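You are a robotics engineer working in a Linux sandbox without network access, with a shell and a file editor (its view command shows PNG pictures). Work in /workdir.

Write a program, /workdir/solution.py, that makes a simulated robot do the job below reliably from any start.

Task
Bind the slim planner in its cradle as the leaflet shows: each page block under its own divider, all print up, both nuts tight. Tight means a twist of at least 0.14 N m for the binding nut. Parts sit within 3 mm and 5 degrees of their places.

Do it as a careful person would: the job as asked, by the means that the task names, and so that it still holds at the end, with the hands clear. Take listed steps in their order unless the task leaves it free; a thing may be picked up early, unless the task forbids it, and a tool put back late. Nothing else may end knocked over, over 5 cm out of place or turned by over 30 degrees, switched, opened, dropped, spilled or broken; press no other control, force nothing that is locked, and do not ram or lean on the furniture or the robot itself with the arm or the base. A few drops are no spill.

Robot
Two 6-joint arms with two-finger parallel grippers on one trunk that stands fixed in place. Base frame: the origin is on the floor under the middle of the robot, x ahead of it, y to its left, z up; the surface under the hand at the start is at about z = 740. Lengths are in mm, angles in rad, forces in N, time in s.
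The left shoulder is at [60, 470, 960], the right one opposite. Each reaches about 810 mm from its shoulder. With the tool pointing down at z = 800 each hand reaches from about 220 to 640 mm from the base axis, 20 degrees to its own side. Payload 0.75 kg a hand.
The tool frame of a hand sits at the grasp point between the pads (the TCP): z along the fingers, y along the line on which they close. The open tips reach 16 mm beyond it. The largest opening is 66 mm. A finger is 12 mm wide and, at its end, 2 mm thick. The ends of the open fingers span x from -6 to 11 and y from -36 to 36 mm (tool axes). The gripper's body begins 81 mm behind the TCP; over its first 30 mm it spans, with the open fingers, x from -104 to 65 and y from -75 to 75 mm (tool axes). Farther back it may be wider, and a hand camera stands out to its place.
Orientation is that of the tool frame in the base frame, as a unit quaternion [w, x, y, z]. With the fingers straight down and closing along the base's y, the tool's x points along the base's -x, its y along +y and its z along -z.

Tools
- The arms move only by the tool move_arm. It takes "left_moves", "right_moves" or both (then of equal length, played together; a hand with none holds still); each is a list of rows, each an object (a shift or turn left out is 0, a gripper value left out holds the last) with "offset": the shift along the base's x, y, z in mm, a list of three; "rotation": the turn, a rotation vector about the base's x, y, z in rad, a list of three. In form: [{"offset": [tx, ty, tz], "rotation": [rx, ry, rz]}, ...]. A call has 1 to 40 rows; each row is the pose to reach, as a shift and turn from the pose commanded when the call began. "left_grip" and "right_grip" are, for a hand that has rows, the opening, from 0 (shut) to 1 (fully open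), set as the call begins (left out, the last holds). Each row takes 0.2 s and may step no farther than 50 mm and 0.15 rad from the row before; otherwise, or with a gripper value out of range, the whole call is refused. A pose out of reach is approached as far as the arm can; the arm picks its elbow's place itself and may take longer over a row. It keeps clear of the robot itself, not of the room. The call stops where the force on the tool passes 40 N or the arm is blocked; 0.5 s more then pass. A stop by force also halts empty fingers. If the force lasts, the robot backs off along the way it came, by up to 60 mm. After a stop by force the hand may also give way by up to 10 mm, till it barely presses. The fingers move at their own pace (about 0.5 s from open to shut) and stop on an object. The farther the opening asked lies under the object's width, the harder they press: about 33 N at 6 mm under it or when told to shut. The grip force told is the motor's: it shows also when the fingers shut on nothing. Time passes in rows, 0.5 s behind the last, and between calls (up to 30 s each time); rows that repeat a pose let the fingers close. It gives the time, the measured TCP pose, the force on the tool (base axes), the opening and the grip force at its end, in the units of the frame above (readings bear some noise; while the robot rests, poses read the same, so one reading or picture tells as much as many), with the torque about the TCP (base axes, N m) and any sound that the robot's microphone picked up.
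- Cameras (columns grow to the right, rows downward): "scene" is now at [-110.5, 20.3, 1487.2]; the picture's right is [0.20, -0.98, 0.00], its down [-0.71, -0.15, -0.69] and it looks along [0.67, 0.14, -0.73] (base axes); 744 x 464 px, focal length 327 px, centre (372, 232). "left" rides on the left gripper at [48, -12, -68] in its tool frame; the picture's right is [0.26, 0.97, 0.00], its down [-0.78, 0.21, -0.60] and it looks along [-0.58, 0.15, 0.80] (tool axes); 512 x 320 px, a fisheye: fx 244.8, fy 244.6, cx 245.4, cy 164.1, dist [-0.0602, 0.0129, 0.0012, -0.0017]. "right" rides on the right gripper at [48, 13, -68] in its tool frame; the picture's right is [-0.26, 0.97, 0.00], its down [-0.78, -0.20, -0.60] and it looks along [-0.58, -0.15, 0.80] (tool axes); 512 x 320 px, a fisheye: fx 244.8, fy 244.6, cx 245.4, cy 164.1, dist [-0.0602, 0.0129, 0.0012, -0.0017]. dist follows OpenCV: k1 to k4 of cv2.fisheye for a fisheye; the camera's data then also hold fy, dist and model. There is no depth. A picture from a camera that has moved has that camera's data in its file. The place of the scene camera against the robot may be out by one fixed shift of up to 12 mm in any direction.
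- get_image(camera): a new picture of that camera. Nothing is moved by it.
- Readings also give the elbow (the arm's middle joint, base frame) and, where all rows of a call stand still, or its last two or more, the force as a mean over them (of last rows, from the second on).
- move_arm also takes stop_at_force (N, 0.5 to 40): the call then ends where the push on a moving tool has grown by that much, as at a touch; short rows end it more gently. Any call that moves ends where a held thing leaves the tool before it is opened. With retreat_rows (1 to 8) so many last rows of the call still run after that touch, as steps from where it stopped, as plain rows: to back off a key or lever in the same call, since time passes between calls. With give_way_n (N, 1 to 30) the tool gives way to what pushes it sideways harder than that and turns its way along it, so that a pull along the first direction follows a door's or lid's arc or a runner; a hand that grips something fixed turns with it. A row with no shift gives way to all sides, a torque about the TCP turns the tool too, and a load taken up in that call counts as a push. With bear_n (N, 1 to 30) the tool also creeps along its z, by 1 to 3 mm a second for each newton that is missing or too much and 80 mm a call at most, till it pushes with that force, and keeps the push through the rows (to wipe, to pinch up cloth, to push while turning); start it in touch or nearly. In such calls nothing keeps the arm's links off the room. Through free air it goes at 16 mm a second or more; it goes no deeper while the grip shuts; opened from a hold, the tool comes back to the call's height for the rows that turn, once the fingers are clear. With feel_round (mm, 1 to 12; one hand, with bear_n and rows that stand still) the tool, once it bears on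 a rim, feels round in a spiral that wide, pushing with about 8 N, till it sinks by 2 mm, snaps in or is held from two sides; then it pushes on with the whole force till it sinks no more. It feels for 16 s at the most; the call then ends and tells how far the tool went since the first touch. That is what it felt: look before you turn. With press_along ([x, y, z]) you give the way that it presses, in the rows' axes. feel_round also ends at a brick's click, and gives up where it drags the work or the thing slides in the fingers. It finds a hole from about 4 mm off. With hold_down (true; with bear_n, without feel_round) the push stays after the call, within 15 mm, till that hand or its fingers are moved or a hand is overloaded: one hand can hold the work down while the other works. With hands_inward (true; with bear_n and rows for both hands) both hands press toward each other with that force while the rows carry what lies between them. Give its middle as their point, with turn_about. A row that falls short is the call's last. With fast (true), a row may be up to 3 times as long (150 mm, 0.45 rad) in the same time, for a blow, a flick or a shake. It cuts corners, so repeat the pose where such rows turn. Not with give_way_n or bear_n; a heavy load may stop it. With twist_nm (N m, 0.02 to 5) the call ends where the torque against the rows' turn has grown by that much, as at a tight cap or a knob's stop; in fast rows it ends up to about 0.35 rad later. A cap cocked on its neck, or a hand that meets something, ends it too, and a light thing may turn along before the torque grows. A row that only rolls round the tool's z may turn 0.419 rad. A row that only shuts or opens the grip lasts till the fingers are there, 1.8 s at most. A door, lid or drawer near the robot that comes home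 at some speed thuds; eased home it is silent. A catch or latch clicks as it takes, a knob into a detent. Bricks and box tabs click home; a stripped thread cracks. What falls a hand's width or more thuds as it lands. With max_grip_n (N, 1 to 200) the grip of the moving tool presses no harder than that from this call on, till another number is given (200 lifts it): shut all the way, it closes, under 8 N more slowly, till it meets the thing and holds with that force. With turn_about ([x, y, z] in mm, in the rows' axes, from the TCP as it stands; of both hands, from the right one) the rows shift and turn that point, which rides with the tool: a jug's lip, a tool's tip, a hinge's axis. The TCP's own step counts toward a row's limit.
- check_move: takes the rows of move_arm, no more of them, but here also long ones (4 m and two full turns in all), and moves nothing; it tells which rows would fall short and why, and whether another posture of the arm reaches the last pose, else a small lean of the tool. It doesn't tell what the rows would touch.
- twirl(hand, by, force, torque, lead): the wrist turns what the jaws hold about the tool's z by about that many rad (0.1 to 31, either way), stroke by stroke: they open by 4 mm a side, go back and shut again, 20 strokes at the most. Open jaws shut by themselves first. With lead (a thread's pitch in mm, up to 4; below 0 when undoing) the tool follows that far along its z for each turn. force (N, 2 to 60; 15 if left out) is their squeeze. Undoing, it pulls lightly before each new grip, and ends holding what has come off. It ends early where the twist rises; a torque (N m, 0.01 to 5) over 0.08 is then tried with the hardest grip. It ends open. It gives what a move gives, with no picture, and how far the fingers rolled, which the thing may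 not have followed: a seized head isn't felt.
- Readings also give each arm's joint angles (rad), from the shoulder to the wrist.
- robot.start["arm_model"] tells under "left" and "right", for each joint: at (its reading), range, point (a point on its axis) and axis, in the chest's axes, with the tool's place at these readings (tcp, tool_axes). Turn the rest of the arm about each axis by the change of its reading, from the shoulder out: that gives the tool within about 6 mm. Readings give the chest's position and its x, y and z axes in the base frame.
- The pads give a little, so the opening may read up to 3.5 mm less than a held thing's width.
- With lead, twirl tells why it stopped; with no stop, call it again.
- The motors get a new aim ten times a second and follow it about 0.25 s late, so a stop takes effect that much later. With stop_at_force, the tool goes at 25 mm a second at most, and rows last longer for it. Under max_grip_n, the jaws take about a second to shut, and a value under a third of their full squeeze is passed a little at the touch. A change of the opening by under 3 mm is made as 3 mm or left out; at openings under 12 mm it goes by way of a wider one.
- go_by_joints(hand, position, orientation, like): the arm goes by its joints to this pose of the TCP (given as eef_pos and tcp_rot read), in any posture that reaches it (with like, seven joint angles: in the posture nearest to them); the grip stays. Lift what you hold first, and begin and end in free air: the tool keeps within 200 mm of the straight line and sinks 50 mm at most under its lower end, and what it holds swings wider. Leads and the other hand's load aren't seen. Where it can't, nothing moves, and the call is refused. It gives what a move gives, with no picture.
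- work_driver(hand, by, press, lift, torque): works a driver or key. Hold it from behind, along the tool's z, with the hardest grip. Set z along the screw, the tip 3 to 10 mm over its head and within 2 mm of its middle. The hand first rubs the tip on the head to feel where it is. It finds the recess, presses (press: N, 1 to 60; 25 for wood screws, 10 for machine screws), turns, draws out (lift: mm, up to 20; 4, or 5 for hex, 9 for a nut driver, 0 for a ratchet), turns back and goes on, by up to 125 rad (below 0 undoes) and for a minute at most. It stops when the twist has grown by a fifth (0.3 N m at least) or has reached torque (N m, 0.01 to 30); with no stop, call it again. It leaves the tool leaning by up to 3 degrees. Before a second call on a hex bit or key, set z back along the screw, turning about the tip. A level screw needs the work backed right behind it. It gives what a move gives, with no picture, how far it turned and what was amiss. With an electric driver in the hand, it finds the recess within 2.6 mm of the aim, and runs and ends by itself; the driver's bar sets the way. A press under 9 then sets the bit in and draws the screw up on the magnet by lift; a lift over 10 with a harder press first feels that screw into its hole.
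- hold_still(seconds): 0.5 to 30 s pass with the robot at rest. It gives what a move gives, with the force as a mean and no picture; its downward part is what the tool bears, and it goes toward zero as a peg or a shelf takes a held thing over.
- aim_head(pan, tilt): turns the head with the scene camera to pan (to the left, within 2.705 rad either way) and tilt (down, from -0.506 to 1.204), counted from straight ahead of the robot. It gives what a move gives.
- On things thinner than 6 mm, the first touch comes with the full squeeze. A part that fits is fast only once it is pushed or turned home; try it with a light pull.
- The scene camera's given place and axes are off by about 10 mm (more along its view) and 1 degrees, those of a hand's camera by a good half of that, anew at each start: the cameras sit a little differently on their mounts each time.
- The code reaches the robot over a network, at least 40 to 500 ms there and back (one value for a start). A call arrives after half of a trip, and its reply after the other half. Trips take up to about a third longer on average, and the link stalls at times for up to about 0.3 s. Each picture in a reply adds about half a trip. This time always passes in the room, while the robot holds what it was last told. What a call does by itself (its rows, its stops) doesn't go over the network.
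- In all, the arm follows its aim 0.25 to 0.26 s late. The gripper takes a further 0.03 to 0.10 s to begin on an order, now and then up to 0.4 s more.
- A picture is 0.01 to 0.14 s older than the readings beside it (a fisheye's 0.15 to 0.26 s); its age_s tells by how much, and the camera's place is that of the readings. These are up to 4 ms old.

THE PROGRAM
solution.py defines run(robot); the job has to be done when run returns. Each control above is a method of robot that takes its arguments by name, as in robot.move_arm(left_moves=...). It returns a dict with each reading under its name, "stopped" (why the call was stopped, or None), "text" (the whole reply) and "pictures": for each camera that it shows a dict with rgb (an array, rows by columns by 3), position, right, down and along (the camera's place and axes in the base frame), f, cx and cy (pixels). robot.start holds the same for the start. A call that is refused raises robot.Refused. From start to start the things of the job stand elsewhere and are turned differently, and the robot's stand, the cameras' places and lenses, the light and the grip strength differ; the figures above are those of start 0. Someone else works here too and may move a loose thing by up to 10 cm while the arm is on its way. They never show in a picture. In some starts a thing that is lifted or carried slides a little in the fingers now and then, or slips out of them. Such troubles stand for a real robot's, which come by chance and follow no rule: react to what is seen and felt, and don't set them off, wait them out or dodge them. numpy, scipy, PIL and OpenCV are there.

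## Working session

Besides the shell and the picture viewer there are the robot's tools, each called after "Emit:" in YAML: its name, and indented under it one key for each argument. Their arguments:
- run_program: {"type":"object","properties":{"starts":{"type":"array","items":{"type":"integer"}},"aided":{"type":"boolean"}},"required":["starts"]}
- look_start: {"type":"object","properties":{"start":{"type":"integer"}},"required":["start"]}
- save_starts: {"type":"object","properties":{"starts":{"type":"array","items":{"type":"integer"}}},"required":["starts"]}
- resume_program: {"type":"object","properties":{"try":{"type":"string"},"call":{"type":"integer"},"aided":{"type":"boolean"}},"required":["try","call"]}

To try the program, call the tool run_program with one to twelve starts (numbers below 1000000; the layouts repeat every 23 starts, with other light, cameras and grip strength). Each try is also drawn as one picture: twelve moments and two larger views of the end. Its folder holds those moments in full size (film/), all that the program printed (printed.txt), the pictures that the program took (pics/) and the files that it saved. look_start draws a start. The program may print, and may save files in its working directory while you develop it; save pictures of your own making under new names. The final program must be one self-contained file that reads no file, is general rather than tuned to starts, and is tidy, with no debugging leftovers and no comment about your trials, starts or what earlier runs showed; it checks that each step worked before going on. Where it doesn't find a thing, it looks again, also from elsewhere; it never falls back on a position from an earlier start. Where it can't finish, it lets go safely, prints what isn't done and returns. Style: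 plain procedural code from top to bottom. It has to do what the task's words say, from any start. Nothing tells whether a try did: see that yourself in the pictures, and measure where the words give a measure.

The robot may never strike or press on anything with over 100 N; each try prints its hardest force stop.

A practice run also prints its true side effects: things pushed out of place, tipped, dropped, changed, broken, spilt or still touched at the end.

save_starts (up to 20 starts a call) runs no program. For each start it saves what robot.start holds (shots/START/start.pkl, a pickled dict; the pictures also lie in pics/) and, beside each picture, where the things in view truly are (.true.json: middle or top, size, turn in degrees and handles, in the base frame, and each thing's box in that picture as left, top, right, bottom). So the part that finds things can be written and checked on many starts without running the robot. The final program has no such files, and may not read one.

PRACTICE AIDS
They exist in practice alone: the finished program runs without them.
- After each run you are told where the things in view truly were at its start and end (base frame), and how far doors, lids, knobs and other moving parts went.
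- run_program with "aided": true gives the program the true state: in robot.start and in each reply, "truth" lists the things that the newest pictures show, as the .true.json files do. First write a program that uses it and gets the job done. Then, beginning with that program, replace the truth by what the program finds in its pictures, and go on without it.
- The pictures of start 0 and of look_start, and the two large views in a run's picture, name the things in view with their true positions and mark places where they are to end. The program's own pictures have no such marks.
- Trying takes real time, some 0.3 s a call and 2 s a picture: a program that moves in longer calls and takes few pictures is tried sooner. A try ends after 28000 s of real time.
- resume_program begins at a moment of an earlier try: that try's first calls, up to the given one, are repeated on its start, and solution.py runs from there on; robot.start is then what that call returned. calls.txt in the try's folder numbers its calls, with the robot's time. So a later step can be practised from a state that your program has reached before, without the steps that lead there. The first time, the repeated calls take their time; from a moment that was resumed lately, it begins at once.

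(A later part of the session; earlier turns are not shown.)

```bash
cd /workdir && cat src/e_sheets.py
```

```text
# ---------------------------------------------------------------- keeping clear

FINGER_TIP = np.array([0.0, 0.0, 16.0])
FINGER_POINTS = np.array([[x, y, z] for z, xs, ys in ((16, (-3, 4, 10), (0, 3)), (6, (-6, 3, 11), (0, 7)), (-8, (-10, 2, 14), (1, 13)),
                                                      (-24, (-15, 2, 18), (2, 20))) for x in xs for y in ys])
BODY_POINTS = np.array([[x, y, -81] for x in np.linspace(-104, 65, 12) for y in np.linspace(-75, 75, 11)])


def box(pose, length, width):
    """Something in the way that reaches up to its pose."""
    return SimpleNamespace(pose=pose, length=length, width=width)


def top_sheet(work):
    return work.bound[-1] if work.bound else work.back


def stack_top(work):
    return work.back.pose @ shift(z=sum(sheet.thickness for sheet in work.bound))


def tip_of(arm, post):
    """Where this arm finds the tip of a post; seen from above, things seem a little higher than they are."""
    return shift(*apply(arm.planner, post + [0, 0, POST_HEIGHT - 1.3]))


def rest_bars(work):
    return [box(rest @ shift(x), 8, 40) for rest in work.rests for x in (-35, 35)]


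def obstacles(work, but=None):
    things = [box(work.back.pose @ shift(z=3), 174, 80), box(stack_top(work), 156, 68)]
    things += [box(work.back.pose @ shift(*post + [0, 0, POST_HEIGHT]), 16, 16) for post in work.back.holes]
    things += rest_bars(work) + [nut for nut in work.nuts if nut is not but]
    return things + [box(sheet.pose, sheet.length, sheet.width + 8 * bool(sheet.tab)) for sheet in work.loose if sheet is not but]


def floor_at(work, place):
    """The height of what lies under a place: the stack, the board or the table."""
    if covers(work.back, place):
        return stack_top(work)[2, 3]
    return work.board.pose[2, 3] - (0 if covers(work.board, place, BOARD_RIM) else MAT_Z - TABLE_Z)


def note_nuts(work, view):
    """Brings the list of loose nuts up to date for the ground under a hand's camera."""
    middle, taken = at_height(view.camera, work.board.pose[2, 3] + NUT_HEIGHT)[:3, 3], obstacles(work)
    spots = brass_spots(view, middle, 100, lambda places: near_board(work, places) & ~np.any(
        [covers(thing, places, 3) for thing in taken if not any(thing is nut for nut in work.nuts)], axis=0))
    hidden = [nut for nut in work.nuts if np.abs(nut.pose[:3, 3] - middle).max() > 90
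              or sample(view.clear, project(view, apply(inverse(view.camera), nut.pose[None, :3, 3])))[0] < 1]
    poses = [see_nut(view, spot, floor_at(work, spot)) for spot in spots[:4]]
    seen = [box(shift(*pose[:3, 3] + [0, 0, NUT_HEIGHT / 2]), 24, 24) for pose in poses if pose is not None]
    work.nuts = seen + [nut for nut in hidden if not any(covers(other, nut.pose[:3, 3]) for other in seen)]


def is_clear(tool, opening, things):
    """Whether the fingers and the gripper's body keep off these things and off the board."""
    fingers = FINGER_POINTS + [0, opening / 2, 0]
    body = apply(tool, BODY_POINTS)
    points = np.r_[apply(tool, np.r_[fingers, fingers * [1, -1, 1]]), body - [0, 0, 4]]
    return body[:, 2].min() > MAT_Z + 10 and not any(
        np.any(covers(thing, points, 1.0) & (apply(inverse(thing.pose), points)[:, 2] < 0)) for thing in things)


def rise(arm, height=TRAVEL_Z):
    if tool_pose(arm)[2, 3] < height - 8:
        travel(arm, reachable(arm, at_height(tool_pose(arm), height), 0.03))


def hover(work, arm, tool):
    """Goes to a pose from above, once the other arm is out of the way."""
    for other in work.arms:
        if other is not arm:
            park(other)
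    if np.linalg.norm(gap(tool, tool_pose(arm))[:2]) > 25 or np.linalg.norm(gap(tool, tool_pose(arm))[3:]) > 0.3:
        rise(arm)
        travel(arm, reachable(arm, at_height(tool, max(TRAVEL_Z, tool[2, 3])), 0.03))
    travel(arm, reachable(arm, tool, 0.03))


def park(arm):
    if np.linalg.norm(gap(resting_pose(arm), tool_pose(arm))[:3]) > 40:
        rise(arm)
        travel(arm, resting_pose(arm))


def open_hand(arm, opening):
    set_grip(arm, opening)
    arm.source = None


def close_hand(arm, force):
    set_grip(arm, 0, force, wait=6)
    arm.source = tool_pose(arm)


def let_go(work, arm):
    """Puts what the hand may still hold back where it came from, and lifts the open hand clear."""
    for _ in range(3):
        try:
            if arm.source is not None and arm.opening > 5:
                rise(arm)
                jump(arm, reachable(arm, tool_pose(arm)))
                hover(work, arm, shift(z=3) @ arm.source)
            open_hand(arm, max(arm.opening + 10, 30))
            rise(arm)
            return jump(arm, reachable(arm, tool_pose(arm)))
        except Trouble as trouble:
            print(f'While letting go: {trouble}.')


def recover(work, trouble):
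    print(f'Trying again: {trouble}.')
    for arm in work.arms:
        let_go(work, arm)


def lower_by_shoulder(arm, drop):
    """Lowers the tool by the shoulder alone, which keeps it on its arc more truly than any other move."""
    move_joints(arm, np.array([0, drop / -jacobian(arm, arm.joints + arm.zero, tool_pose(arm)[:3, 3])[2, 1], 0, 0, 0, 0]))


def up_the_arc(arm, pose, height):
    """The pose from which lower_by_shoulder leads to this one."""
    arc = jacobian(arm, arm.joints + arm.zero, pose[:3, 3])[:3, 1]
    return shift(*arc / arc[2] * height) @ pose


# ---------------------------------------------------------------- handling the sheets

LYING = [6, 6, 2, 0.003, 0.003, 0.1]
IN_HAND = [4, 1.5, 3, 0.03, 0.08, 0.02]
SHEET_GRIP_N, END_GRIP_N, BLOCKED_N = 14, 32, 5.5
TRIES = 12


def seat(work, sheet, planner):
    """Where the sheet belongs on top of the stack, with the back cover at the pose planner."""
    return planner @ shift(*work.back.holes[0] - sheet.holes[0] + [0, 0, sheet.thickness]) @ inverse(work.back.pose) @ stack_top(work)


def edge_grips(sheet, room):
    """Ways to take a sheet by its long edges, the best first, as the tool's pose in the sheet's axes.

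    The fingertips can go down by room mm from its face."""
    options = itertools.product((1, -1), (6, 13, -4, -14, -24, -34, -44, -52, -60, 24, 36), (0.52, 0.58, 0.35, 0.15),
                                (0, 0.04, -0.04, 0.08, -0.08, 0.12, -0.12, 0.16, -0.16))
    grips = []
    for way, x, pitch, roll in sorted(options, key=lambda o: abs(o[1] - 4) + 40 * abs(o[2] - 0.52) + 300 * abs(o[3])):
        depth = min(max(sheet.thickness + 2.5, 5.5) + 25 * abs(roll), max(room - 2 - 33 * abs(roll), sheet.thickness * (roll == 0)))
        on_tab = sheet.tab is not None and -14 - TAB_LENGTH / 2 < x - way * sheet.tab < 10 + TAB_LENGTH / 2
        if not on_tab and (roll == 0 or depth - 26 * abs(roll) > 3.2):
            grips.append(turn('z', np.pi * (way < 0)) @ shift(x, 0, -depth) @ leaning(pitch, roll) @ shift(*-FINGER_TIP))
    return grips


def ways_to_take(work, sheet, pose):
    """The arms and grips with which the sheet can be taken at this pose."""
    things = obstacles(work, sheet)
    arms = sorted(work.arms, key=lambda arm: np.linalg.norm(pose[:3, 3] - arm.shoulder))
    for grip in edge_grips(sheet, pose[2, 3] - floor_at(work, pose[:3, 3])):
        for arm in arms:
            if in_reach(arm, pose @ grip, 0.04) and is_clear(pose @ grip, FULL_OPENING, things):
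                yield arm, grip


def suits_posts(work, arm, sheet, grip, most_roll=0.03):
    """Whether a sheet in this grip can be put over the posts."""
    tool = seat(work, sheet, work.back.pose) @ grip
    return (abs(grip[2, 1]) < most_roll and abs(apply(grip, FINGER_TIP)[0]) < 26 and grip[0, 0] > 0.82
            and in_reach(arm, tool, 0.08) and in_reach(arm, at_height(tool, TRAVEL_Z), 0.08))


def free_rests(work, sheet):
    """The poses in which the sheet could lie on rests that nothing else takes up, and be bound from there."""
    others = [thing for thing in work.loose + work.nuts if thing is not sheet]
    poses = [rest @ turn('z', angle) @ shift(z=sheet.thickness) for rest in work.rests for angle in (0, np.pi)
             if not any(covers(box(rest, 200, 100), thing.pose[:3, 3]) for thing in others)]
    return [pose for pose in poses if np.linalg.norm(pose[:3, 3] - sheet.pose[:3, 3]) > 1
            and any(suits_posts(work, arm, sheet, grip) for arm, grip in itertools.islice(ways_to_take(work, sheet, pose), 12))]


def best_rest(work, arm, sheet, grip, rests):
    """The one of these rests to which this grip carries the sheet with the least motion, or None."""
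    things, start = obstacles(work, sheet), joints_for(arm, sheet.pose @ grip)
    rests = [rest for rest in rests if in_reach(arm, rest @ grip) and is_clear(rest @ grip, FULL_OPENING, things)]
    return min(rests, key=lambda rest: np.abs(joints_for(arm, rest @ grip) - (arm.joints if start is None else start)).sum(), default=None)


def plan_move(work, sheet):
    """The arm and grip to take a sheet with, and the rest to bring it to first if it cannot go straight to the posts."""
    ways = list(ways_to_take(work, sheet, sheet.pose))
    for arm, grip in ways:
        if suits_posts(work, arm, sheet, grip):
            return arm, grip, None
    rests = free_rests(work, sheet)
    for arm, grip in ways:
        rest = best_rest(work, arm, sheet, grip, rests)
        if rest is not None:
            return arm, grip, rest
    raise Trouble(f'no grip reaches the {sheet.name}')


def see_lying(view, sheet, guess, reach, swing, allowed=None):
    """The pose of a sheet that lies level or, failing that, aslant; None if it is not seen."""
    level_fit, free_fit = sight(view, sheet, level(guess), reach, swing, LYING, allowed), sight(view, sheet, guess, reach, swing, LOOSE, allowed)
    if free_fit and (not level_fit or tilt(free_fit.pose) > 0.03 or abs(free_fit.pose[2, 3] - level_fit.pose[2, 3]) > 2):
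        return free_fit.pose
    return level_fit and level(level_fit.pose)


def near_board(work, places):
    """Which places lie on or near the board, short of the leaflet behind it."""
    x, y, _ = np.moveaxis(places - work.board.pose[:3, 3], -1, 0)
    return covers(work.board, places, 130) & ((x < work.board.width / 2 + 30) | (np.abs(y) > 270))


def head_views(work):
    """Views from the head in several directions, with the arms out of the way."""
    for pan, tilt_down in ((0, 0.85), (-0.25, 0.95), (0.25, 0.95)):
        for arm in work.arms:
            park(arm)
        view = overview(work.robot, pan, tilt_down)
        view.camera = work.head_fix @ view.camera
        yield view


def close_views(work, pose):
    """Views of a place from two sides, by the nearer hand."""
    arm = min(work.arms, key=lambda arm: np.linalg.norm(pose[:3, 3] - arm.shoulder))
    open_hand(arm, FULL_OPENING)
    for tool in (viewpoint(arm, pose, 0.5, 0, yaw) for yaw in (0.6, -0.6)):
        if tool is not None:
            hover(work, arm, tool)
            yield look(arm)


def slanted_planes(work):
    """Planes in which a sheet may lean on the posts or on the stack, to either side."""
    tips = work.back.pose @ shift(0, work.back.holes[0, 1], POST_HEIGHT)
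    return [support @ turn('x', side * slope) @ shift(0, -15 * side, 3) for side in (1, -1)
            for support in (tips, stack_top(work) @ shift(0, -28 * side)) for slope in (0.3, 0.55, 0.8, 1.05, 1.3)]


def relocate(work, sheet):
    """Looks for a sheet from the head, and then closely."""
    def allowed(places):
        return near_board(work, places)

    for view in head_views(work):
        guesses = [search(view, sheet, at_height(work.board.pose, SHEET_Z), 450, np.pi, allowed),
                   search(view, sheet, work.back.pose @ shift(z=POST_HEIGHT - 10), 60, np.pi, allowed)]
        for pose, score in sorted(guesses, key=lambda guess: -guess[1]):
            for close in close_views(work, pose) if score > 0.3 else ():
                for height in (0, -10, 10):
                    found = see_lying(close, sheet, shift(z=height) @ pose, 50, np.pi, allowed)
                    if found is not None:
                        sheet.pose = found
                        return
    raise Trouble(f'the {sheet.name} is not to be found')


def approach(work, sheet):
    """Brings an open hand just over the sheet, wherever that lies now. Gives the plan for moving it."""
    for _ in range(6):
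        arm, grip, rest = plan_move(work, sheet)
        if arm.opening < FULL_OPENING - 2:
            open_hand(arm, FULL_OPENING)
        hover(work, arm, shift(z=45) @ sheet.pose @ grip)
        for height in (14, None):
            view = look(arm)
            found = see_lying(view, sheet, sheet.pose, 24, 0.3)
            if found is None:
                relocate(work, sheet)
                break
            moved, sheet.pose = np.linalg.norm(gap(found, sheet.pose) * [1, 1, 1, 80, 80, 80]) > 10, found
            note_nuts(work, view)
            if moved or not is_clear(sheet.pose @ grip, FULL_OPENING, work.nuts):
                break
            if height is None:
                return arm, grip, rest
            above = reachable(arm, shift(z=height) @ sheet.pose @ grip, 0)
            travel(arm, above)
            settle(arm, above, (1.2, 4, 0.02, 0.02))
    raise Trouble(f'the {sheet.name} does not stay in place')


def see_held(arm, sheet, held, margin=0.0):
    """The pose of the held sheet in the tool's axes, or None if the hand has lost it.

    The known pose is kept unless another agrees better with the view, by this margin."""
    view = look(arm)
    guess = tool_pose(arm) @ held
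    if abs(arm.opening - sheet.width) > 5:
        return None
    fit = fit_sheet(view, sheet, guess, IN_HAND, (7, 4, 3, 2))
    if fit.share < 0.8:
        slips = [shift(x, 0, z) @ turn('y', pitch) for x in (0, -7, 7) for z in (0, -4) for pitch in (0, -0.15, 0.15, -0.35, 0.35)]
        fit = max((fit_sheet(view, sheet, guess @ slip, IN_HAND) for slip in slips), key=lambda fit: fit.share + 0.3 * fit.holes)
    if margin and fit_sheet(view, sheet, guess, np.multiply(IN_HAND, 0.002), (2,)).share > max(fit.share - margin, 0.55):
        return held
    return inverse(tool_pose(arm)) @ fit.pose if fit.share > 0.55 else None


def take(arm, sheet, grip):
    """Grips the sheet under the hand and lifts it. Gives its pose in the tool's axes."""
    travel(arm, sheet.pose @ grip)
    settle(arm, sheet.pose @ grip, (1.3, 1.0, 0.015, 0.02))
    close_hand(arm, END_GRIP_N if 'block' in sheet.name and abs(apply(grip, FINGER_TIP)[0]) > 26 else SHEET_GRIP_N)
    if abs(arm.opening - sheet.width) > 3:
        raise Trouble(f'the fingers did not get the {sheet.name} by its edges')
    held = inverse(tool_pose(arm)) @ sheet.pose
    rise(arm, tool_pose(arm)[2, 3] + 30)
    return checked_hold(arm, sheet, held)


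def checked_hold(arm, sheet, held, margin=0.0):
    held = see_held(arm, sheet, held, margin)
    if held is None:
        raise Trouble(f'the {sheet.name} slipped out')
    return held


def lay_down(work, arm, sheet, grip, held, rest):
    """Lays the held sheet on a pair of rests and lets go."""
    hover(work, arm, shift(z=35) @ rest @ grip)
    held = checked_hold(arm, sheet, held)
    tool = reachable(arm, shift(*(rest[:3, 3] - (rest @ grip @ held)[:3, 3]) * [1, 1, 0]) @ rest @ grip, 0)
    for height, tolerance in ((12, (2, 4, 0.03, 0.03)), (1.5, (2.5, 1.5, 0.03, 0.03))):
        travel(arm, shift(z=height) @ tool)
        settle(arm, shift(z=height) @ tool, tolerance, tries=5)
    open_hand(arm, FULL_OPENING)
    sheet.pose = at_height(level(tool_pose(arm) @ held), rest[2, 3])
    rise(arm, tool_pose(arm)[2, 3] + 45)


def see_planner(work, arm, guess):
    """The back cover's pose as this arm finds it by the top sheet, from the poses in which it puts sheets on; or None."""
    top, found = top_sheet(work), []
    on_top = shift(*work.back.holes[0] - top.holes[0]) @ inverse(work.back.pose) @ stack_top(work)
    if arm.opening < FULL_OPENING - 2:
        open_hand(arm, FULL_OPENING)
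    for x, y, z in ((0, 3, 0), (6, -3, 10)):
        hover(work, arm, guess @ shift(x, y, POST_HEIGHT + 8 + z + 14 * bool(work.bound)) @ leaning(0.52) @ shift(*-FINGER_TIP))
        fit = sight(look(arm), top, guess @ on_top, 16, 0.1, [4, 4, 1, 0.002, 0.002, 0.05], least=0.5 if work.bound else 0.7)
        if fit and np.cos(heading(fit.pose) - heading(guess)) > 0:
            found.append(gap(level(fit.pose) @ inverse(on_top), guess))
    if not found or (work.bound and (len(found) < 2 or np.abs(found[0] - found[1])[:2].max() > 3)):
        return None
    change = np.mean(found, axis=0)
    return shift(*change[:3]) @ guess @ turn('z', change[5])


def follow_planner(work, arm):
    """Looks whether the planner has shifted by more than its sheets' play, and if so keeps its new place."""
    seen = see_planner(work, arm, arm.planner)
    if seen is None or not -6 < seen[2, 3] - arm.planner[2, 3] < 3:
        return
    if 2.2 < np.linalg.norm((apply(seen, work.back.holes) - apply(arm.planner, work.back.holes))[:, :2], axis=1).max() < 25:
        moved = at_height(seen, arm.planner[2, 3]) @ inverse(arm.planner)
        work.back.pose = moved @ work.back.pose
        for each in work.arms:
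            each.planner = moved @ each.planner


def start_on_posts(arm, sheet, held, tips):
    """Lines the holes up over the posts' tips and dips the sheet. Gives its hold, and whether it went on."""
    holes = shift(0, sheet.holes[0, 1], -sheet.thickness)
    above = up_the_arc(arm, tips, 7)
    for _ in range(4):
        travel(arm, above @ inverse(held @ holes))
        settle(arm, above, (0.5, 2.5, 0.015, 0.008), held @ holes, 25, on_arc=True)
        before, held = held, checked_hold(arm, sheet, held, 0.15)
        if np.abs(apply(held, sheet.holes) - apply(before, sheet.holes)).max() < 0.9:
            break
    for press in range(2):
        height = (tool_pose(arm) @ held @ holes)[2, 3] - tips[2, 3]
        if height > -5 and (press == 0 or arm.reply[arm.name + '_wrist_force'][2] < BLOCKED_N):
            lower_by_shoulder(arm, height + 7)
    held = checked_hold(arm, sheet, held, 0.15)
    ends = apply(inverse(tips) @ tool_pose(arm) @ held, sheet.holes - [0, 0, sheet.thickness])
    return held, ends[:, 2].max() < -3 and np.abs(ends[:, 1]).max() < 4 and abs(ends[:, 0].mean()) < 4


def lower_on_posts(arm, sheet, held, place):
    """Lowers a sheet that is on the posts until the fingertips are near the stack or it catches, and lets go."""
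    arm.source, start, height = None, held, np.inf
    tool = shift(*(place - tool_pose(arm) @ held)[:3, 3]) @ tool_pose(arm)
    for _ in range(7):
        off = (tool_pose(arm) @ held - place)[:3, 3]
        release = max(0, -apply(inverse(held), FINGER_TIP)[2] - sheet.thickness) + 2
        if off[2] < release + 2 or (height < np.inf and (off[2] > height - 2 or np.hypot(*off[:2]) > 4)):
            break
        height = off[2]
        travel(arm, shift(z=max(release, height - 11)) @ tool, step=4)
        held = see_held(arm, sheet, held) if height > release + 11 else held
        if held is None or tilt(inverse(start) @ held) > 0.09:
            break
    open_hand(arm, FULL_OPENING)


def thread(work, arm, sheet, held):
    """Puts the held sheet over both posts and lowers it."""
    place, holes = seat(work, sheet, arm.planner), shift(0, sheet.holes[0, 1], -sheet.thickness)
    tips = at_height(place @ holes, tip_of(arm, work.back.holes[0])[2, 3])
    for x, y in ((0, 0), (0, 0), (1, 0), (-1, 0), (0, 1), (0, -1)):
        hover(work, arm, shift(z=25) @ tips @ inverse(held @ holes))
        held = checked_hold(arm, sheet, held)
        if not suits_posts(work, arm, sheet, inverse(held), 0.06):
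            raise Trouble(f'the {sheet.name} has slid in the fingers')
        held, started = start_on_posts(arm, sheet, held, tips @ shift(x, y))
        if started:
            sheet.pose = place
            return lower_on_posts(arm, sheet, held, place)
    raise Trouble(f'the {sheet.name} does not go over the posts')


def shows_on_stack(work, arm, sheet):
    """Whether the sheet, rather than the one before it, is seen in its place on the posts."""
    place, before = seat(work, sheet, arm.planner), top_sheet(work)
    if arm.opening < FULL_OPENING - 2:
        open_hand(arm, FULL_OPENING)
    hover(work, arm, at_height(place, arm.planner[2, 3] + POST_HEIGHT + 22) @ shift(6) @ leaning(0.52) @ shift(*-FINGER_TIP))
    view = look(arm)
    heights = np.arange(place[2, 3], arm.planner[2, 3] + POST_HEIGHT + sheet.thickness, 8)
    pose, score = max((search(view, sheet, at_height(place, z), 12, 0.13) for z in heights), key=lambda found: found[1])
    off = gap(pose, place)
    if DEBUG: print('   on stack', sheet.name, off[[0, 1, 2, 5]], round(score, 2), round(search(view, before, stack_top(work), 8, 0)[1], 2), end=' ')
    return score > max(0.3, search(view, before, stack_top(work), 8, 0)[1]) and np.hypot(*off[:2]) < 7 and abs(off[5]) < 0.1


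def press_down(work, arm, place):
    """Presses the top sheet down with the shut fingers between the posts. Tells whether it then lies as low as place."""
    tool = place @ shift(0, 15) @ turn('z', -0.6 * arm.side) @ leaning(0.35) @ shift(0, 0, -FINGER_TIP[2])
    hover(work, arm, at_height(tool, tip_of(arm, work.back.holes[0])[2, 3] + 36))
    set_grip(arm, 0)
    travel(arm, shift(z=-3) @ tool, step=5)
    for _ in range(3):
        before = tool_pose(arm)[2, 3]
        lower_by_shoulder(arm, 4)
        height = tool_pose(arm)[2, 3] - tool[2, 3]
        if before - tool_pose(arm)[2, 3] < 1.5 and height < 2.5:
            break
    if DEBUG: print('   touch', round(height, 1))
    rise(arm)
    return height < 2.5


def bind_sheet(work, sheet):
    """Brings a sheet onto the stack, by way of a nearer rest if need be."""
    brought_by = None
    for attempt in range(TRIES):
        try:
            if brought_by and shows_on_stack(work, brought_by, sheet):
                if press_down(work, brought_by, seat(work, sheet, brought_by.planner)):
                    work.loose.remove(sheet)
                    work.bound.append(sheet)
                    return
                raise Trouble(f'the {sheet.name} hangs on the posts')
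            if brought_by and attempt > 2:
                follow_planner(work, brought_by)
            brought_by = None
            arm, grip, rest = approach(work, sheet)
            held = take(arm, sheet, grip)
            if rest is None:
                brought_by = arm
                thread(work, arm, sheet, held)
            else:
                lay_down(work, arm, sheet, grip, held, rest)
        except Trouble as trouble:
            recover(work, trouble)
    raise Trouble(f'the {sheet.name} could not be put on the posts')
```

```bash
cd /workdir && cat src/f_nuts.py; cat dev/hooks.py
```

```text
# ---------------------------------------------------------------- putting the nuts on

NUT_OPENING, NUT_GRIP_N, CARRY_PITCH = 31, 22, 0.58
LEAD_IN = 5.0


def off_posts(work, places):
    return np.all([np.linalg.norm((places - post)[..., :2], axis=-1) > 6 for post in apply(work.back.pose, work.back.holes)], axis=0)


def loose_spots(work, view, middle, reach):
    """Places near middle at which a view shows what may be a loose nut: on the board or the table, or on the planner."""
    def beside(places):
        rays = (view.camera[:3, 3] - places) / (view.camera[2, 3] - places[..., 2:])
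        hidden = [covers(work.back, places + height * rays, 8) for height in (0, 30, 60)]
        return near_board(work, places) & ~np.any(hidden + [covers(bar, places, 4) for bar in rest_bars(work)], axis=0)

    def on_top(places):
        return covers(work.back, places) & off_posts(work, places)

    return [spot for floor, allowed in ((work.board.pose, beside), (stack_top(work), on_top))
            for spot in brass_spots(view, np.r_[middle[:2], floor[2, 3] + NUT_HEIGHT / 2], reach, allowed)[:4]]


def nut_near(work, view, middle, reach):
    """The pose of a loose nut within reach of middle, with its z pointing up and its x downhill; or None."""
    see_mat(view, work.board)
    note_nuts(work, view)
    for spot in loose_spots(work, view, middle, reach):
        for floor in dict.fromkeys(floor_at(work, spot + [x, y, 0]) for x, y in ((0, 0), (8, -8), (-8, 8), (8, 8))):
            pose = see_nut(view, spot, floor)
            if pose is not None and off_posts(work, pose[:3, 3]):
                axis = pose[:3, 2] * np.sign(pose[2, 2])
                lean = np.arccos(min(axis[2], 1))
                return shift(*pose[:3, 3]) @ turn('z', np.arctan2(axis[1], axis[0])) @ turn('y', lean * (lean > 0.15))
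    return None


def find_nut(work):
    """Looks for a loose nut from the head and then closely; failing that, all over the board with the hands' cameras."""
    middle = work.board.pose[:3, 3]
    spots = (spot for view in head_views(work) for spot in loose_spots(work, view, middle, 500))
    for spot in itertools.chain(spots, (middle + [x, y, 0] for y in (-360, -240, -120, 120, 240, 360) for x in (-80, 100))):
        for view in close_views(work, shift(*spot)):
            nut = nut_near(work, view, spot, 90)
            if nut is not None:
                return nut
    raise Trouble('a nut is not to be found')


def nut_grips(work, nut):
    """Ways to take a nut across its knurl with a level closing line, as (pitch, mm off its middle, the tool's pose in its axes).

    With a pitch of CARRY_PITCH against its axis it can go straight to a post; with the others it is first laid flat."""
    depth = 13.5 - 0.6 * (NUT_RADIUS * np.sin(tilt(nut)) + NUT_HEIGHT / 2 * (np.cos(tilt(nut)) - 1))
    faces = (np.eye(4), turn('y', np.pi)) if tilt(nut) > 1.2 else (np.eye(4),)
    for pitch, face, angle in itertools.product((CARRY_PITCH, 0.3, 0, -0.3, -0.6, -1.0, 1.0), faces, np.arange(36) * np.pi / 18):
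        grip = face @ turn('z', angle) @ leaning(pitch)
        tool = nut @ grip
        if abs(tool[2, 1]) < 0.12 and abs(tool[2, 0]) < 0.6 and tool[2, 2] < 0:
            for aside in (0,) if pitch == CARRY_PITCH else (0, 2.5, -2.5):
                yield pitch, aside, grip @ shift(2.9 * tool[2, 0] - 3.7 + aside, 0, -0.8 * abs(aside * tool[2, 0]) - depth)


def plan_nut(work, nut):
    """The arm, pitch and grip to take a nut with: of those with the best pitch, the one that leaves most room."""
    things = [thing for thing in obstacles(work) if np.linalg.norm((thing.pose - nut)[:2, 3]) > 17 or thing.length > 24]
    things.append(box(work.board.pose @ shift(z=-1), MAT_LENGTH + 2 * BOARD_RIM, MAT_WIDTH + 2 * BOARD_RIM))
    things = [thing for thing in things if not (covers(thing, nut[:3, 3], -3) and thing.pose[2, 3] < nut[2, 3] + 2)]
    for pitch, grips in itertools.groupby(nut_grips(work, nut), key=lambda way: way[0]):
        ways = [(room_for(arm, nut @ grip, things) - 0.4 * abs(aside), arm, grip) for _, aside, grip in grips for arm in work.arms
                if all(in_reach(arm, shift(z=z) @ nut @ grip, 0.08) for z in (0, 30)) and is_clear(nut @ grip, NUT_OPENING, things)]
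        if ways:
            _, arm, grip = max(ways, key=lambda way: way[0])
            return arm, pitch, grip
    raise Trouble('no grip reaches a nut')


def room_for(arm, tool, things):
    """A mark for how much a pose can be missed by, with the fingers still clear and the joints within their range."""
    misses_clear = [is_clear(shift(*size * spoke) @ tool, NUT_OPENING, things) for size in (3, 6) for spoke in SPOKES[::7]]
    joints = joints_for(arm, tool)
    return sum(misses_clear) + 4 * min(np.min(joints - JOINT_LOW), np.min(JOINT_HIGH - joints), 0.4) - 0.3 * abs(joints[3])


def approach_nut(work):
    """Brings an open hand just over a loose nut, wherever that lies now. Gives the arm, the nut's pose, the pitch and the grip."""
    nut = None
    for _ in range(8):
        nut = find_nut(work) if nut is None else nut
        arm, pitch, grip = plan_nut(work, nut)
        tool = nut @ grip
        open_hand(arm, NUT_OPENING + 16)
        hover(work, arm, shift(z=32) @ tool)
        for height in (14, None):
            before, nut = nut, nut_near(work, look(arm), nut[:3, 3], 20)
            if nut is None or np.linalg.norm(nut[:3, 3] - before[:3, 3]) > 8 or abs(nut[:3, 2] @ before[:3, 2]) < 0.98:
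                break
            tool = shift(*nut[:3, 3] - before[:3, 3]) @ tool
            if height is None:
                return arm, nut, pitch, tool
            open_hand(arm, NUT_OPENING)
            travel(arm, shift(z=height) @ tool)
            settle(arm, shift(z=height) @ tool, (1.2, 3, 0.02, 0.05))
    raise Trouble('a nut does not stay in place')


def checked_nut(arm, held, view):
    """The pose of the held nut in the tool's axes. Seen along its bore, it shows a tilt only if that is large."""
    slips = [shift(x, 0, z) @ turn('y', pitch) for pitch in (0, -0.3, 0.3, -0.6, 0.6) for x in (0, -3, 3) for z in (0, -3)]
    fit = fit_nut(view, tool_pose(arm) @ held, [2, 0.5, 2, 0.001, 0.001, 0.001])
    if fit.share < 0.85:
        fit = max([fit] + [fit_nut(view, tool_pose(arm) @ held @ slip, [2, 0.5, 2, 0.02, 0.1, 0.001]) for slip in slips],
                  key=lambda fit: fit.share)
    if not 15 < arm.opening < 22 or fit.share < 0.5:
        raise Trouble('the nut slipped out')
    return inverse(tool_pose(arm)) @ fit.pose


def take_nut(arm, nut, pitch, tool):
    """Grips the nut under the hand and lifts it. Gives its pose in the tool's axes, with its x toward the camera's side."""
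    travel(arm, tool)
    settle(arm, tool, (1.0, 0.8, 0.015, 0.05))
    close_hand(arm, NUT_GRIP_N)
    held = shift(*apply(inverse(tool_pose(arm)), nut[:3, 3]) * [1, 0, 1]) @ inverse(leaning(pitch))
    rise(arm, tool_pose(arm)[2, 3] + 25)
    return checked_nut(arm, held, look(arm))


def lay_flat(work, arm, held, pitch):
    """Lays the held nut down flat on a free patch of the board that the arm reaches well."""
    things = obstacles(work) + work.nuts
    places = [work.board.pose[:3, 3] + [x, arm.side * y, 0] for x in (40, 20, 60, 0) for y in (250, 170, 300, 210)]
    for place, angle in itertools.product(places, (0.5, -0.5, 0.9, -0.9)):
        tool = turn('z', bearing(arm, shift(*place)) + angle + np.pi * (pitch < 0)) @ leaning(np.clip(pitch, -0.6, 0.6))
        rest_tilt = tilt(tool @ held)
        height = NUT_RADIUS * np.sin(rest_tilt) + NUT_HEIGHT / 2 * np.cos(rest_tilt) + 1
        tool = shift(*place + [0, 0, height] - (tool @ held)[:3, 3]) @ tool
        if in_reach(arm, tool) and is_clear(tool, NUT_OPENING, things) and not any(covers(thing, place, 24) for thing in things):
            hover(work, arm, shift(z=20) @ tool)
            travel(arm, tool, step=6)
            settle(arm, tool, (3, 1.2, 0.03, 0.1))
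            open_hand(arm, NUT_OPENING)
            return rise(arm)
    raise Trouble('there is no room to lay a nut down')


def dip(arm, held, touch):
    """Lines the held nut up over the pose touch and lowers it lightly past that. Gives its hold, and a view of it."""
    above = up_the_arc(arm, touch, 5)
    travel(arm, shift(z=18) @ above @ inverse(held), step=8)
    travel(arm, shift(z=2) @ above @ inverse(held), step=4)
    for _ in range(3):
        settle(arm, above, (0.35, 1.5, 0.025, 0.1), held, 25, on_arc=True)
        before, held = held, checked_nut(arm, held, look(arm))
        if np.linalg.norm((tool_pose(arm) @ (held - before))[:2, 3]) < 0.4:
            break
    lower_by_shoulder(arm, (tool_pose(arm) @ held - touch)[2, 3] + LEAD_IN + 2)
    view = look(arm)
    return checked_nut(arm, held, view), view


def carry_turn(arm, tip):
    return turn('z', bearing(arm, tip) + 0.45 * arm.side)


def start_on_post(work, arm, held, tip):
    """Dips the held nut over a post, at slightly different places, until the tip is in its bore; then lets go."""
    for x, y in ((0, 0), (-1.2, 0), (1.2, 0), (0, -1.1), (0, 1.1), (-2.3, 0), (2.3, 0)):
        touch = tip @ carry_turn(arm, tip) @ shift(x, y, NUT_HEIGHT / 2)
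        if not in_reach(arm, shift(z=25) @ touch @ inverse(held), 0.06) or not 0.2 < np.pi - tilt(held) < 0.85:
            raise Trouble('the nut has slid in the fingers')
        hover(work, arm, shift(z=30) @ touch @ inverse(held))
        held, view = dip(arm, checked_nut(arm, held, look(arm)), touch)
        nut = tool_pose(arm) @ held
        sunk = (touch - nut)[2, 3]
        if DEBUG: print('   dip', (x, y), (nut - tip)[:3, 3], round(tip_in_bore(view, nut), 2), held[:3, 3], round(np.degrees(tilt(nut))))
        if sunk > np.interp(tip_in_bore(view, nut), (0.4, 0.9), (3.5, 0.2)) and np.linalg.norm((tip - nut)[:2, 3]) < 3:
            return open_hand(arm, NUT_OPENING)
        lower_by_shoulder(arm, -12)
    raise Trouble('the nut does not go onto the post')


def nut_on_post(view, tip):
    """The middle of the nut that a view shows on a post, or None."""
    guesses = [tip @ shift(x, y, z) for z in (1, -4) for x, y in ((0, 0), (2, 0), (-2, 0), (0, 2), (0, -2))]
    fit = max((fit_nut(view, guess, [1.5, 1.5, 2, 0.002, 0.002, 0.001]) for guess in guesses), key=lambda fit: fit.share)
    off = fit.pose[:3, 3] - tip[:3, 3]
    if DEBUG: print('   on post', off.round(1), round(fit.share, 2), round(nut_likeness(view, fit.pose), 2))
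    return shift(*fit.pose[:3, 3]) if fit.share > 0.55 and nut_likeness(view, fit.pose) > 0.3 and np.hypot(*off[:2]) < 4.5 else None


def bare_tip(work, arm, post):
    """The tip of a post as seen from where this hand brings a nut to it, or None if a nut is on it."""
    tip = tip_of(arm, post)
    open_hand(arm, NUT_OPENING + 16)
    for height in (26, 50, 36):
        hover(work, arm, tip @ carry_turn(arm, tip) @ shift(z=height) @ leaning(CARRY_PITCH) @ shift(-2, 0, -13))
        view = look(arm)
        if nut_on_post(view, tip) is not None:
            return None
        if see_tip(view, tip) is not None:
            return see_tip(view, tip)
    follow_planner(work, arm)
    raise Trouble('a post is not to be seen')


def put_nut_on(work, post):
    """Fetches a loose nut and sets it on a post, unless one is there."""
    arm = work.arms[1]
    for _ in range(TRIES):
        try:
            tip, seen_by = bare_tip(work, arm, post), arm
            if tip is None:
                return
            arm, nut, pitch, tool = approach_nut(work)
            if pitch != CARRY_PITCH:
                lay_flat(work, arm, take_nut(arm, nut, pitch, tool), pitch)
            elif arm is seen_by:
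                start_on_post(work, arm, take_nut(arm, nut, pitch, tool), tip)
        except Trouble as trouble:
            recover(work, trouble)
    raise Trouble('a nut could not be put on its post')


# ---------------------------------------------------------------- tightening the nuts
# No hand reaches the far post with its fingers upright. So the fingers lean, and swing round the post with the nut between them.

TURN_PITCH, TURN_POINT = 0.6, (4.5, 0.0, 15.0)
TURN_GRIP_N, TIGHT_NM, RUN_DOWN = 25, 0.21, 36.0


def turning_pose(arm, nut, angle):
    return nut @ turn('z', bearing(arm, nut) + np.pi + angle) @ leaning(-TURN_PITCH) @ shift(*np.negative(TURN_POINT))


def widest_swing(arm, nut):
    """How far the hand can swing round a nut to either side."""
    return max((swing for swing in np.arange(0, 1.26, 0.05)
                if all(in_reach(arm, turning_pose(arm, nut @ shift(z=z), side * swing), 0.17) for side in (-1, 1) for z in (-6, 20))), default=0)


def swing_round(arm, nut, start, end, wait=0, **grip):
    """Swings the hand round a nut, after waiting some rows for the fingers. The aims depend on the nut alone, so swings repeat closely."""
    angles = np.linspace(start, end, int(abs(end - start) / 0.135) + 2)
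    path = [joints_within_reach(arm, turning_pose(arm, nut, angle)) for angle in angles]
    send(arm, [arm.aim] * wait + aims_along(arm, path, 0.83), **grip)


def twists_on_swing(arm, nut, swing, stops, **first):
    """Swings the hand clockwise round a nut. Gives the twist (N m) about the post as read at so many stops on the way."""
    twists, angles = [], np.linspace(swing, -swing, stops + 1)
    for start, end in zip(angles, angles[1:]):
        swing_round(arm, nut, start, end, **({} if twists else first))
        twists.append(-np.dot(arm.reply[arm.name + '_wrist_torque'], tool_pose(arm)[:3, 2]) / np.cos(TURN_PITCH))
    return np.array(twists)


def stroke(arm, nut, swing, force, stops):
    """Grips the nut and turns it by one swing, bearing down so as not to lift the planner; lets go and swings back. Gives the twists."""
    settle(arm, turning_pose(arm, nut, swing), (2.5, 2.5, 0.05, 0.2))
    twists = twists_on_swing(arm, shift(z=-2.5) @ nut, swing, stops, wait=4, **grip_order(arm, 0, force))
    if not 15 < arm.opening < 22:
        raise Trouble('the fingers missed the nut')
    swing_round(arm, nut, -swing, swing, wait=2 if stops == 1 else 5, **grip_order(arm, NUT_OPENING))
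    return twists


def screw_down(work, post):
    """Runs the nut on a post down and turns it until it slips in the fingers at a twist well over what counts as tight."""
    arm = max(work.arms, key=lambda arm: widest_swing(arm, tip_of(arm, work.back.holes[1])))
    follow_planner(work, arm)
    tip = tip_of(arm, post)
    swing, nut, peaks = widest_swing(arm, tip), shift(z=-2) @ tip, []
    open_hand(arm, NUT_OPENING)
    hover(work, arm, shift(z=20) @ turning_pose(arm, tip, swing))
    idle = np.median(twists_on_swing(arm, shift(z=20) @ tip, swing, 5))
    swing_round(arm, shift(z=20) @ tip, -swing, swing)
    for count in range(int(RUN_DOWN / swing) + 6):
        if count % 2 == 0:
            seen = nut_on_post(look(arm), at_height(nut, tip[2, 3]))
            if seen is not None:
                nut = seen if count == 0 or np.linalg.norm((seen - nut)[:2, 3]) > 3 else at_height(nut, seen[2, 3])
        if count == 0:
            travel(arm, shift(z=2) @ turning_pose(arm, nut, swing), step=6)
            settle(arm, turning_pose(arm, nut, swing), (1.2, 1.3, 0.025, 0.1), tries=15)
        nearly_down = peaks or nut[2, 3] < tip[2, 3] - 3.8 or 2 * swing * count > RUN_DOWN
        twists = stroke(arm, nut, swing, TURN_GRIP_N + 6 * (len(peaks) > 2), int(swing / 0.085) if nearly_down or count == 0 else 1) - idle
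        if DEBUG: print('   stroke', count, round(idle, 2), twists.max().round(2), end=';')
        peaks += [twists.max()] * int(twists.max() > 0.7 * TIGHT_NM)
        if np.sum(np.greater(peaks, TIGHT_NM)) >= 2:
            break
    else:
        raise Trouble('a nut does not get tight')
    seen = nut_on_post(look(arm), at_height(nut, tip[2, 3]))
    rise(arm)
    if (nut if seen is None else seen)[2, 3] > tip[2, 3] - 1.2:
        raise Trouble('a nut binds before it is down on the cover')


# ===== development hooks (not part of the final program)
import pickle, time, traceback, os, copy
from PIL import Image
np.set_printoptions(precision=2, suppress=True, linewidth=200)
class Disk:
    def __init__(s,n): s.n=n
    def append(s,x):
        with open(s.n,'ab') as f: pickle.dump(x,f)
MOVES=Disk('moves.pks'); LOG=Disk('log.pks'); TAG=['']; CALLS=[0]
def dump():
    import resource; print('END calls',CALLS[0],'rss',resource.getrusage(resource.RUSAGE_SELF).ru_maxrss//1024,'cpu',round(time.process_time()),'wall',round(time.time()-T0),'recoveries',FAILS[0])
T0=time.time()
def truths(reply): return reply.get('truth') or []
_look=look
def look(arm):
    v=_look(arm)
    LOG.append(dict(kind='view',tag=TAG[0],call=CALLS[0],arm=arm.name,pic=v.lens,joints=v.joints,opening=v.opening,zero=arm.zero.copy(),mount=arm.mount.copy()))
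    return v
class Spy:
    def __init__(s,robot): s.r=robot; s.start=robot.start; s.Refused=robot.Refused; s.truth=None
    def __getattr__(s,n):
        f=getattr(s.r,n)
        def g(*a,**k):
            CALLS[0]+=1; r=f(*a,**k)
            if r.get('truth'): s.truth=r['truth']
            if n=='move_arm': MOVES.append(dict(tag=TAG[0],call=CALLS[0],reply={k:v for k,v in r.items() if k not in('pictures','truth','text')}))
            if n=='get_image' and k.get('camera')=='scene': LOG.append(dict(kind='scene',tag=TAG[0],call=CALLS[0],pic=r['pictures']['scene']))
            t=r.get('text','')
            for line in t.split('\n'):
                if any(w in line.lower() for w in('sound','heard','thud','click','crack')): print('   SOUND',CALLS[0],line[:200])
            return r
        return g
_send=send; AIMS=Disk('aims.pks')
def send(arm,aims,**k):
    before=arm.joints.copy(),arm.aim.copy()
    try: _send(arm,aims,**k)
    finally: AIMS.append(dict(call=CALLS[0],tag=TAG[0],arm=arm.name,before=before[0],aim0=before[1],aims=np.array(aims),joints=arm.joints.copy(),aim=arm.aim.copy(),opening=arm.opening,grip=k.get(arm.name+'_grip')))
def save_state(w,name):
    keep=[(a,a.robot) for a in w.arms]; r=w.robot; w.robot=None
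    for a in w.arms: a.robot=None; a.reply={k:v for k,v in a.reply.items() if k not in('pictures',)}
    pickle.dump((w,CALLS[0]),open(f'state_{name}.pkl','wb')); print('STATE',name,f'({time.time()-T0:.0f}s)',end=' ')
    w.robot=r
    for a,x in keep: a.robot=x
def load_state(robot,path):
    w,CALLS[0]=pickle.load(open(path,'rb')); w.robot=robot
    for a in w.arms: a.robot=robot
    return w
def six(p):
    g=gap(p,np.eye(4)); return np.r_[g[:3],np.degrees(g[3:])]
def true_of(robot,kind,near):
    c=[t for t in (robot.truth or []) if kind in t['name']]
    return min(c,key=lambda t:np.linalg.norm(np.array(t['centre'][:2])-near[:2])) if c else None
job=run
def run(robot):
    robot=Spy(robot)
    import sys
    out=sys.stdout; sys.stdout=open('trace.txt','w',buffering=1)
    try: main(robot)
    except Abort as e: print('ABORT',e)
    except Exception: traceback.print_exc(file=sys.stdout)
    dump(); sys.stdout.close(); sys.stdout=out
    lines=open('trace.txt').read().split('\n')
    print('\n'.join([l[l.index('Trying')-7:][:90] for l in lines if 'Trying again' in l][:6]+[l[-150:] for l in lines[-4:] if l and 'Trying' not in l and 'stroke' not in l]))
def traced(name,fmt=None):
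    f=globals()[name]
    def g(*a,**k):
        old=TAG[0]; TAG[0]=name
        try: r=f(*a,**k)
        finally: TAG[0]=old
        if fmt:
            try: print(f'  [{CALLS[0]}] {name}',fmt(r,*a,**k))
            except Exception as e: print('fmt',name,repr(e))
        return r
    globals()[name]=g
traced('approach',lambda r,w,s:f'{r[0].name} tip {apply(r[1],FINGER_TIP)[[0,2]]} rest {None if r[2] is None else six(r[2])[[0,1,5]].round()}')
_see_held=see_held
def see_held(a,s,h,m=0.):
    old=TAG[0]; TAG[0]=old+' see_held'; r=_see_held(a,s,h,m); TAG[0]=old
    if r is None: print(f'  [{CALLS[0]}] {old} LOST open {a.opening}')
    elif np.abs(six(inverse(h)@r)).max()>2: print(f'  [{CALLS[0]}] {old} slid {six(inverse(h)@r).round(1)} open {a.opening}')
    return r
traced('start_on_posts',lambda r,a,s,h,t:f'{r[1]} {six(inverse(t)@tool_pose(a)@r[0]@shift(0,s.holes[0,1],-s.thickness)).round(1)}')
traced('see_planner',lambda r,w,a,g:f'{None if r is None else six(inverse(g)@r)}')
traced('relocate',lambda r,w,s:f'{six(s.pose)}')
traced('shows_on_stack'); traced('lower_on_posts'); traced('lay_down',lambda r,*a:'')
_settle=settle
def settle(arm,goal,tol,held=np.eye(4),tries=10,**k):
    c=CALLS[0]; r=_settle(arm,goal,tol,held,tries,**k)
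    if not r: print(f'  [{CALLS[0]}] settle failed',tol,six(inverse(goal)@tool_pose(arm)@held))
    return r
def resume(robot,path):
    w=load_state(robot,path)
    for a in w.arms: take_reading(a,robot.start)
    return w
def crop_log(tag): TAG[0]=tag
def tr(robot,*names,near=None):
    print('   TRUE',' | '.join(f"{t['name'][-9:]} {t['centre']} yaw {t['yaw']} tilt {t['tilt']} z {t['foot_top_z']}"+''.join(f' {k}={v}' for k,v in t.items() if k not in('name','centre','size','yaw','tilt','foot_top_z')) for t in robot.truth or [] if any(n in t['name'] for n in names) and (near is None or np.hypot(t['centre'][0]-near[0],t['centre'][1]-near[1])<45)))
traced('find_nut',lambda r,w:f'{six(r)}')
traced('approach_nut',lambda r,w:f'{r[0].name} {r[1][:3,3]} tilt {np.degrees(tilt(r[1])):.0f} pitch {r[2]} heading {np.degrees(heading(r[3])):.0f} j {joints_for(r[0],r[3])}')
for n in ('start_on_post','screw_down','take_nut','lay_flat','put_nut_on'): traced(n)
traced('press_down'); traced('let_go')

def checkpoint(name,label):
    f=globals()[name]
    def g(w,*a):
        save_state(w,f'{CALLS[0]}'); print(label(w,*a)); return f(w,*a)
    globals()[name]=g
checkpoint('bind_sheet',lambda w,s:s.name); checkpoint('put_nut_on',lambda w,p:f'nut {p[0]}'); checkpoint('screw_down',lambda w,p:f'screw {p[0]}')
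def cal_debug(sightings,errors): print('   calib',len(sightings),np.median(np.abs(errors)).round(2),np.percentile(np.abs(errors),90).round(2),'z',np.mean([s.pose[2,3]-s.thickness for _,s,_ in sightings]).round(1))

class Abort(Exception): pass
_recover=recover; FAILS=[0]; MAXFAIL=[9]
def recover(w,t):
    FAILS[0]+=1; print(f'[{CALLS[0]}]',end=' ')
    if FAILS[0]>MAXFAIL[0]: raise Abort(str(t))
    _recover(w,t)
def go_on(w):
    for sheet in list(w.loose): bind_sheet(w,sheet)
    posts=w.back.holes[::-1]
    for post in posts: put_nut_on(w,post)
    for post in [*posts,posts[0]]: persist(w,tighten,post)
    for a in w.arms: let_go(w,a); park(a)
```

```bash
cd /workdir && cp -r src src_lean && cp src_bak_040/*.py src/ && cat src/*.py | awk '{l=length($0)} l>120{a++} l>130{b++} l>140{c++} END{print a,b,c}' && grep -n '.\{133,\}' src/*.py | grep -v DEBUG | cut -c1-190; cat dev/fake.py | head -60
```

```text
93 23 4
src/b_arm.py:125:    """The aims that take the joints along a path, each led by its friction the way that it is going, once that has been taken up."""
src/c_sight.py:80:    profiles = [sample(layer, pixels[:, None] + across[:, None] * steps[:, None]) for layer in np.atleast_3d(image).transpose(2, 0, 1)]
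src/c_sight.py:202:    return {sheet.colour: np.where(page, -0.7, np.where(colour > 0, 2 * colour, colour)), 'white': np.where(page, 0.7, -0.3 * np.abs(colour))}
src/c_sight.py:323:    rings = [(SPOKES, NUT_RADIUS, 1), (sides, NUT_RADIUS, -1), (SPOKES[::2] if abs(eye[2]) > 0.3 * np.linalg.norm(eye) else [], BORE_RADIUS, 1)]
src/c_sight.py:395:    off_axis = np.min([np.hypot(x[middle] - share * eye[0], y[middle] - share * eye[1]) for share in np.arange(1, 10) / eye[2]], axis=0)
src/e_sheets.py:6:FINGER_POINTS = np.array([[x, y, z] for z, xs, ys in ((16, (-3, 4, 10), (0, 3)), (6, (-6, 3, 11), (0, 7)), (-8, (-10, 2, 14), (1, 13)),
src/e_sheets.py:142:    return planner @ shift(*work.back.holes[0] - sheet.holes[0] + [0, 0, sheet.thickness]) @ inverse(work.back.pose) @ stack_top(work)
src/e_sheets.py:190:    return min(rests, key=lambda rest: np.abs(joints_for(arm, rest @ grip) - (arm.joints if start is None else start)).sum(), default=None)
src/f_nuts.py:10:    return np.all([np.linalg.norm((places - post)[..., :2], axis=-1) > 6 for post in apply(work.back.pose, work.back.holes)], axis=0)
src/f_nuts.py:242:                if all(in_reach(arm, turning_pose(arm, nut @ shift(z=z), side * swing), 0.17) for side in (-1, 1) for z in (-6, 20))), default=0)
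src/f_nuts.py:246:    """Swings the hand round a nut, after waiting some rows for the fingers. The aims depend on the nut alone, so swings repeat closely."""
src/f_nuts.py:262:    """Grips the nut and turns it by one swing, bearing down so as not to lift the planner; lets go and swings back. Gives the twists."""
src/f_nuts.py:290:        twists = stroke(arm, nut, swing, TURN_GRIP_N + 6 * (len(peaks) > 2), int(swing / 0.085) if nearly_down or count == 0 else 1) - idle
exec(open('/workdir/dev/lib.py').read())
class Refused(Exception): pass
class Fake:
    Refused=Refused
    def __init__(s,w): s.w=w; s.n=0; s.grip={a.name:a.opening for a in w.arms}
w=state('036_start5',787)
N=[0]
def send(arm,aims,**k):
    N[0]+=1
    for a in aims: assert a is not None and np.isfinite(a).all()
    arm.aim=aims[-1]; mid=friction_lead(arm,arm.aim,0); half=friction_lead(arm,arm.aim,1)-mid
    arm.joints=np.clip(arm.joints,arm.aim-mid-half,arm.aim-mid+half)
    g=k.get(arm.name+'_grip')
    if g is not None: arm.opening=max(g*66,HELD[0])
    arm.reply[arm.name+'_wrist_torque']=[0,0,0.3*(N[0]>120)]
HELD=[19]
V=load_views('036_start5',700,790)
def look(arm):
    return V[-1]
def order(*a,**k): pass
DEBUG=True
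try: screw_down(w,w.back.holes[1])
except Trouble as t: print('T',t)
print(N)
w=state('036_start5',130); arm=w.arms[0]; sh=w.loose[0]; arm,grip,rest=plan_move(w,sh); print(arm.name,rest is None)
grip=edge_grips(sh,14)[0]; held=inverse(grip); place=seat(w,sh,arm.planner); arm.joints=joints_for(arm,shift(z=36)@place@grip); arm.aim=arm.joints
def see_held(a,s,h): print((tool_pose(a)@h-place)[:3,3]); return h
lower_on_posts(arm,sh,held,place); print((tool_pose(arm)@held-place)[:3,3])
print(shows_on_stack(w,arm,sh)); print(press_down(w,arm,place)); print(press_down(w,w.arms[1],place))
w=state('036_start4',486); print(plan_move(w,w.loose[0])[1:])
```

```bash
cd /workdir && python3 -c "import black" 2>&1; python3 -c "import yapf" 2>&1; python3 -c "import autopep8" 2>&1; grep -n '.\{121,\}' src/*.py | grep -v DEBUG | cut -d: -f1,2 | sed 's/src\///' | tr '\n' ' '
```

```text
Traceback (most recent call last):
  File "<string>", line 1, in <module>
    import black
ModuleNotFoundError: No module named 'black'
Traceback (most recent call last):
  File "<string>", line 1, in <module>
    import yapf
ModuleNotFoundError: No module named 'yapf'
Traceback (most recent call last):
  File "<string>", line 1, in <module>
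    import autopep8
ModuleNotFoundError: No module named 'autopep8'
b_arm.py:17 b_arm.py:52 b_arm.py:78 b_arm.py:108 b_arm.py:125 b_arm.py:144 b_arm.py:145 b_arm.py:175 c_sight.py:3 c_sight.py:4 c_sight.py:33 c_sight.py:72 c_sight.py:80 c_sight.py:112 c_sight.py:163 c_sight.py:164 c_sight.py:173 c_sight.py:180 c_sight.py:188 c_sight.py:196 c_sight.py:202 c_sight.py:206 c_sight.py:221 c_sight.py:241 c_sight.py:262 c_sight.py:269 c_sight.py:284 c_sight.py:288 c_sight.py:292 c_sight.py:319 c_sight.py:323 c_sight.py:346 c_sight.py:349 c_sight.py:366 c_sight.py:369 c_sight.py:377 c_sight.py:390 c_sight.py:395 c_sight.py:405 c_sight.py:413 c_sight.py:414 d_setup.py:90 d_setup.py:103 d_setup.py:109 d_setup.py:112 e_sheets.py:6 e_sheets.py:37 e_sheets.py:123 e_sheets.py:142 e_sheets.py:153 e_sheets.py:156 e_sheets.py:183 e_sheets.py:190 e_sheets.py:194 e_sheets.py:210 e_sheets.py:294 e_sheets.py:295 e_sheets.py:296 e_sheets.py:334 e_sheets.py:340 e_sheets.py:341 e_sheets.py:355 e_sheets.py:419 e_sheets.py:425 e_sheets.py:429 f_nuts.py:10 f_nuts.py:14 f_nuts.py:42 f_nuts.py:45 f_nuts.py:54 f_nuts.py:59 f_nuts.py:64 f_nuts.py:73 f_nuts.py:74 f_nuts.py:83 f_nuts.py:85 f_nuts.py:89 f_nuts.py:112 f_nuts.py:115 f_nuts.py:123 f_nuts.py:141 f_nuts.py:189 f_nuts.py:192 f_nuts.py:229 f_nuts.py:242 f_nuts.py:246 f_nuts.py:253 f_nuts.py:262 f_nuts.py:272 f_nuts.py:290 g_job.py:49 
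```

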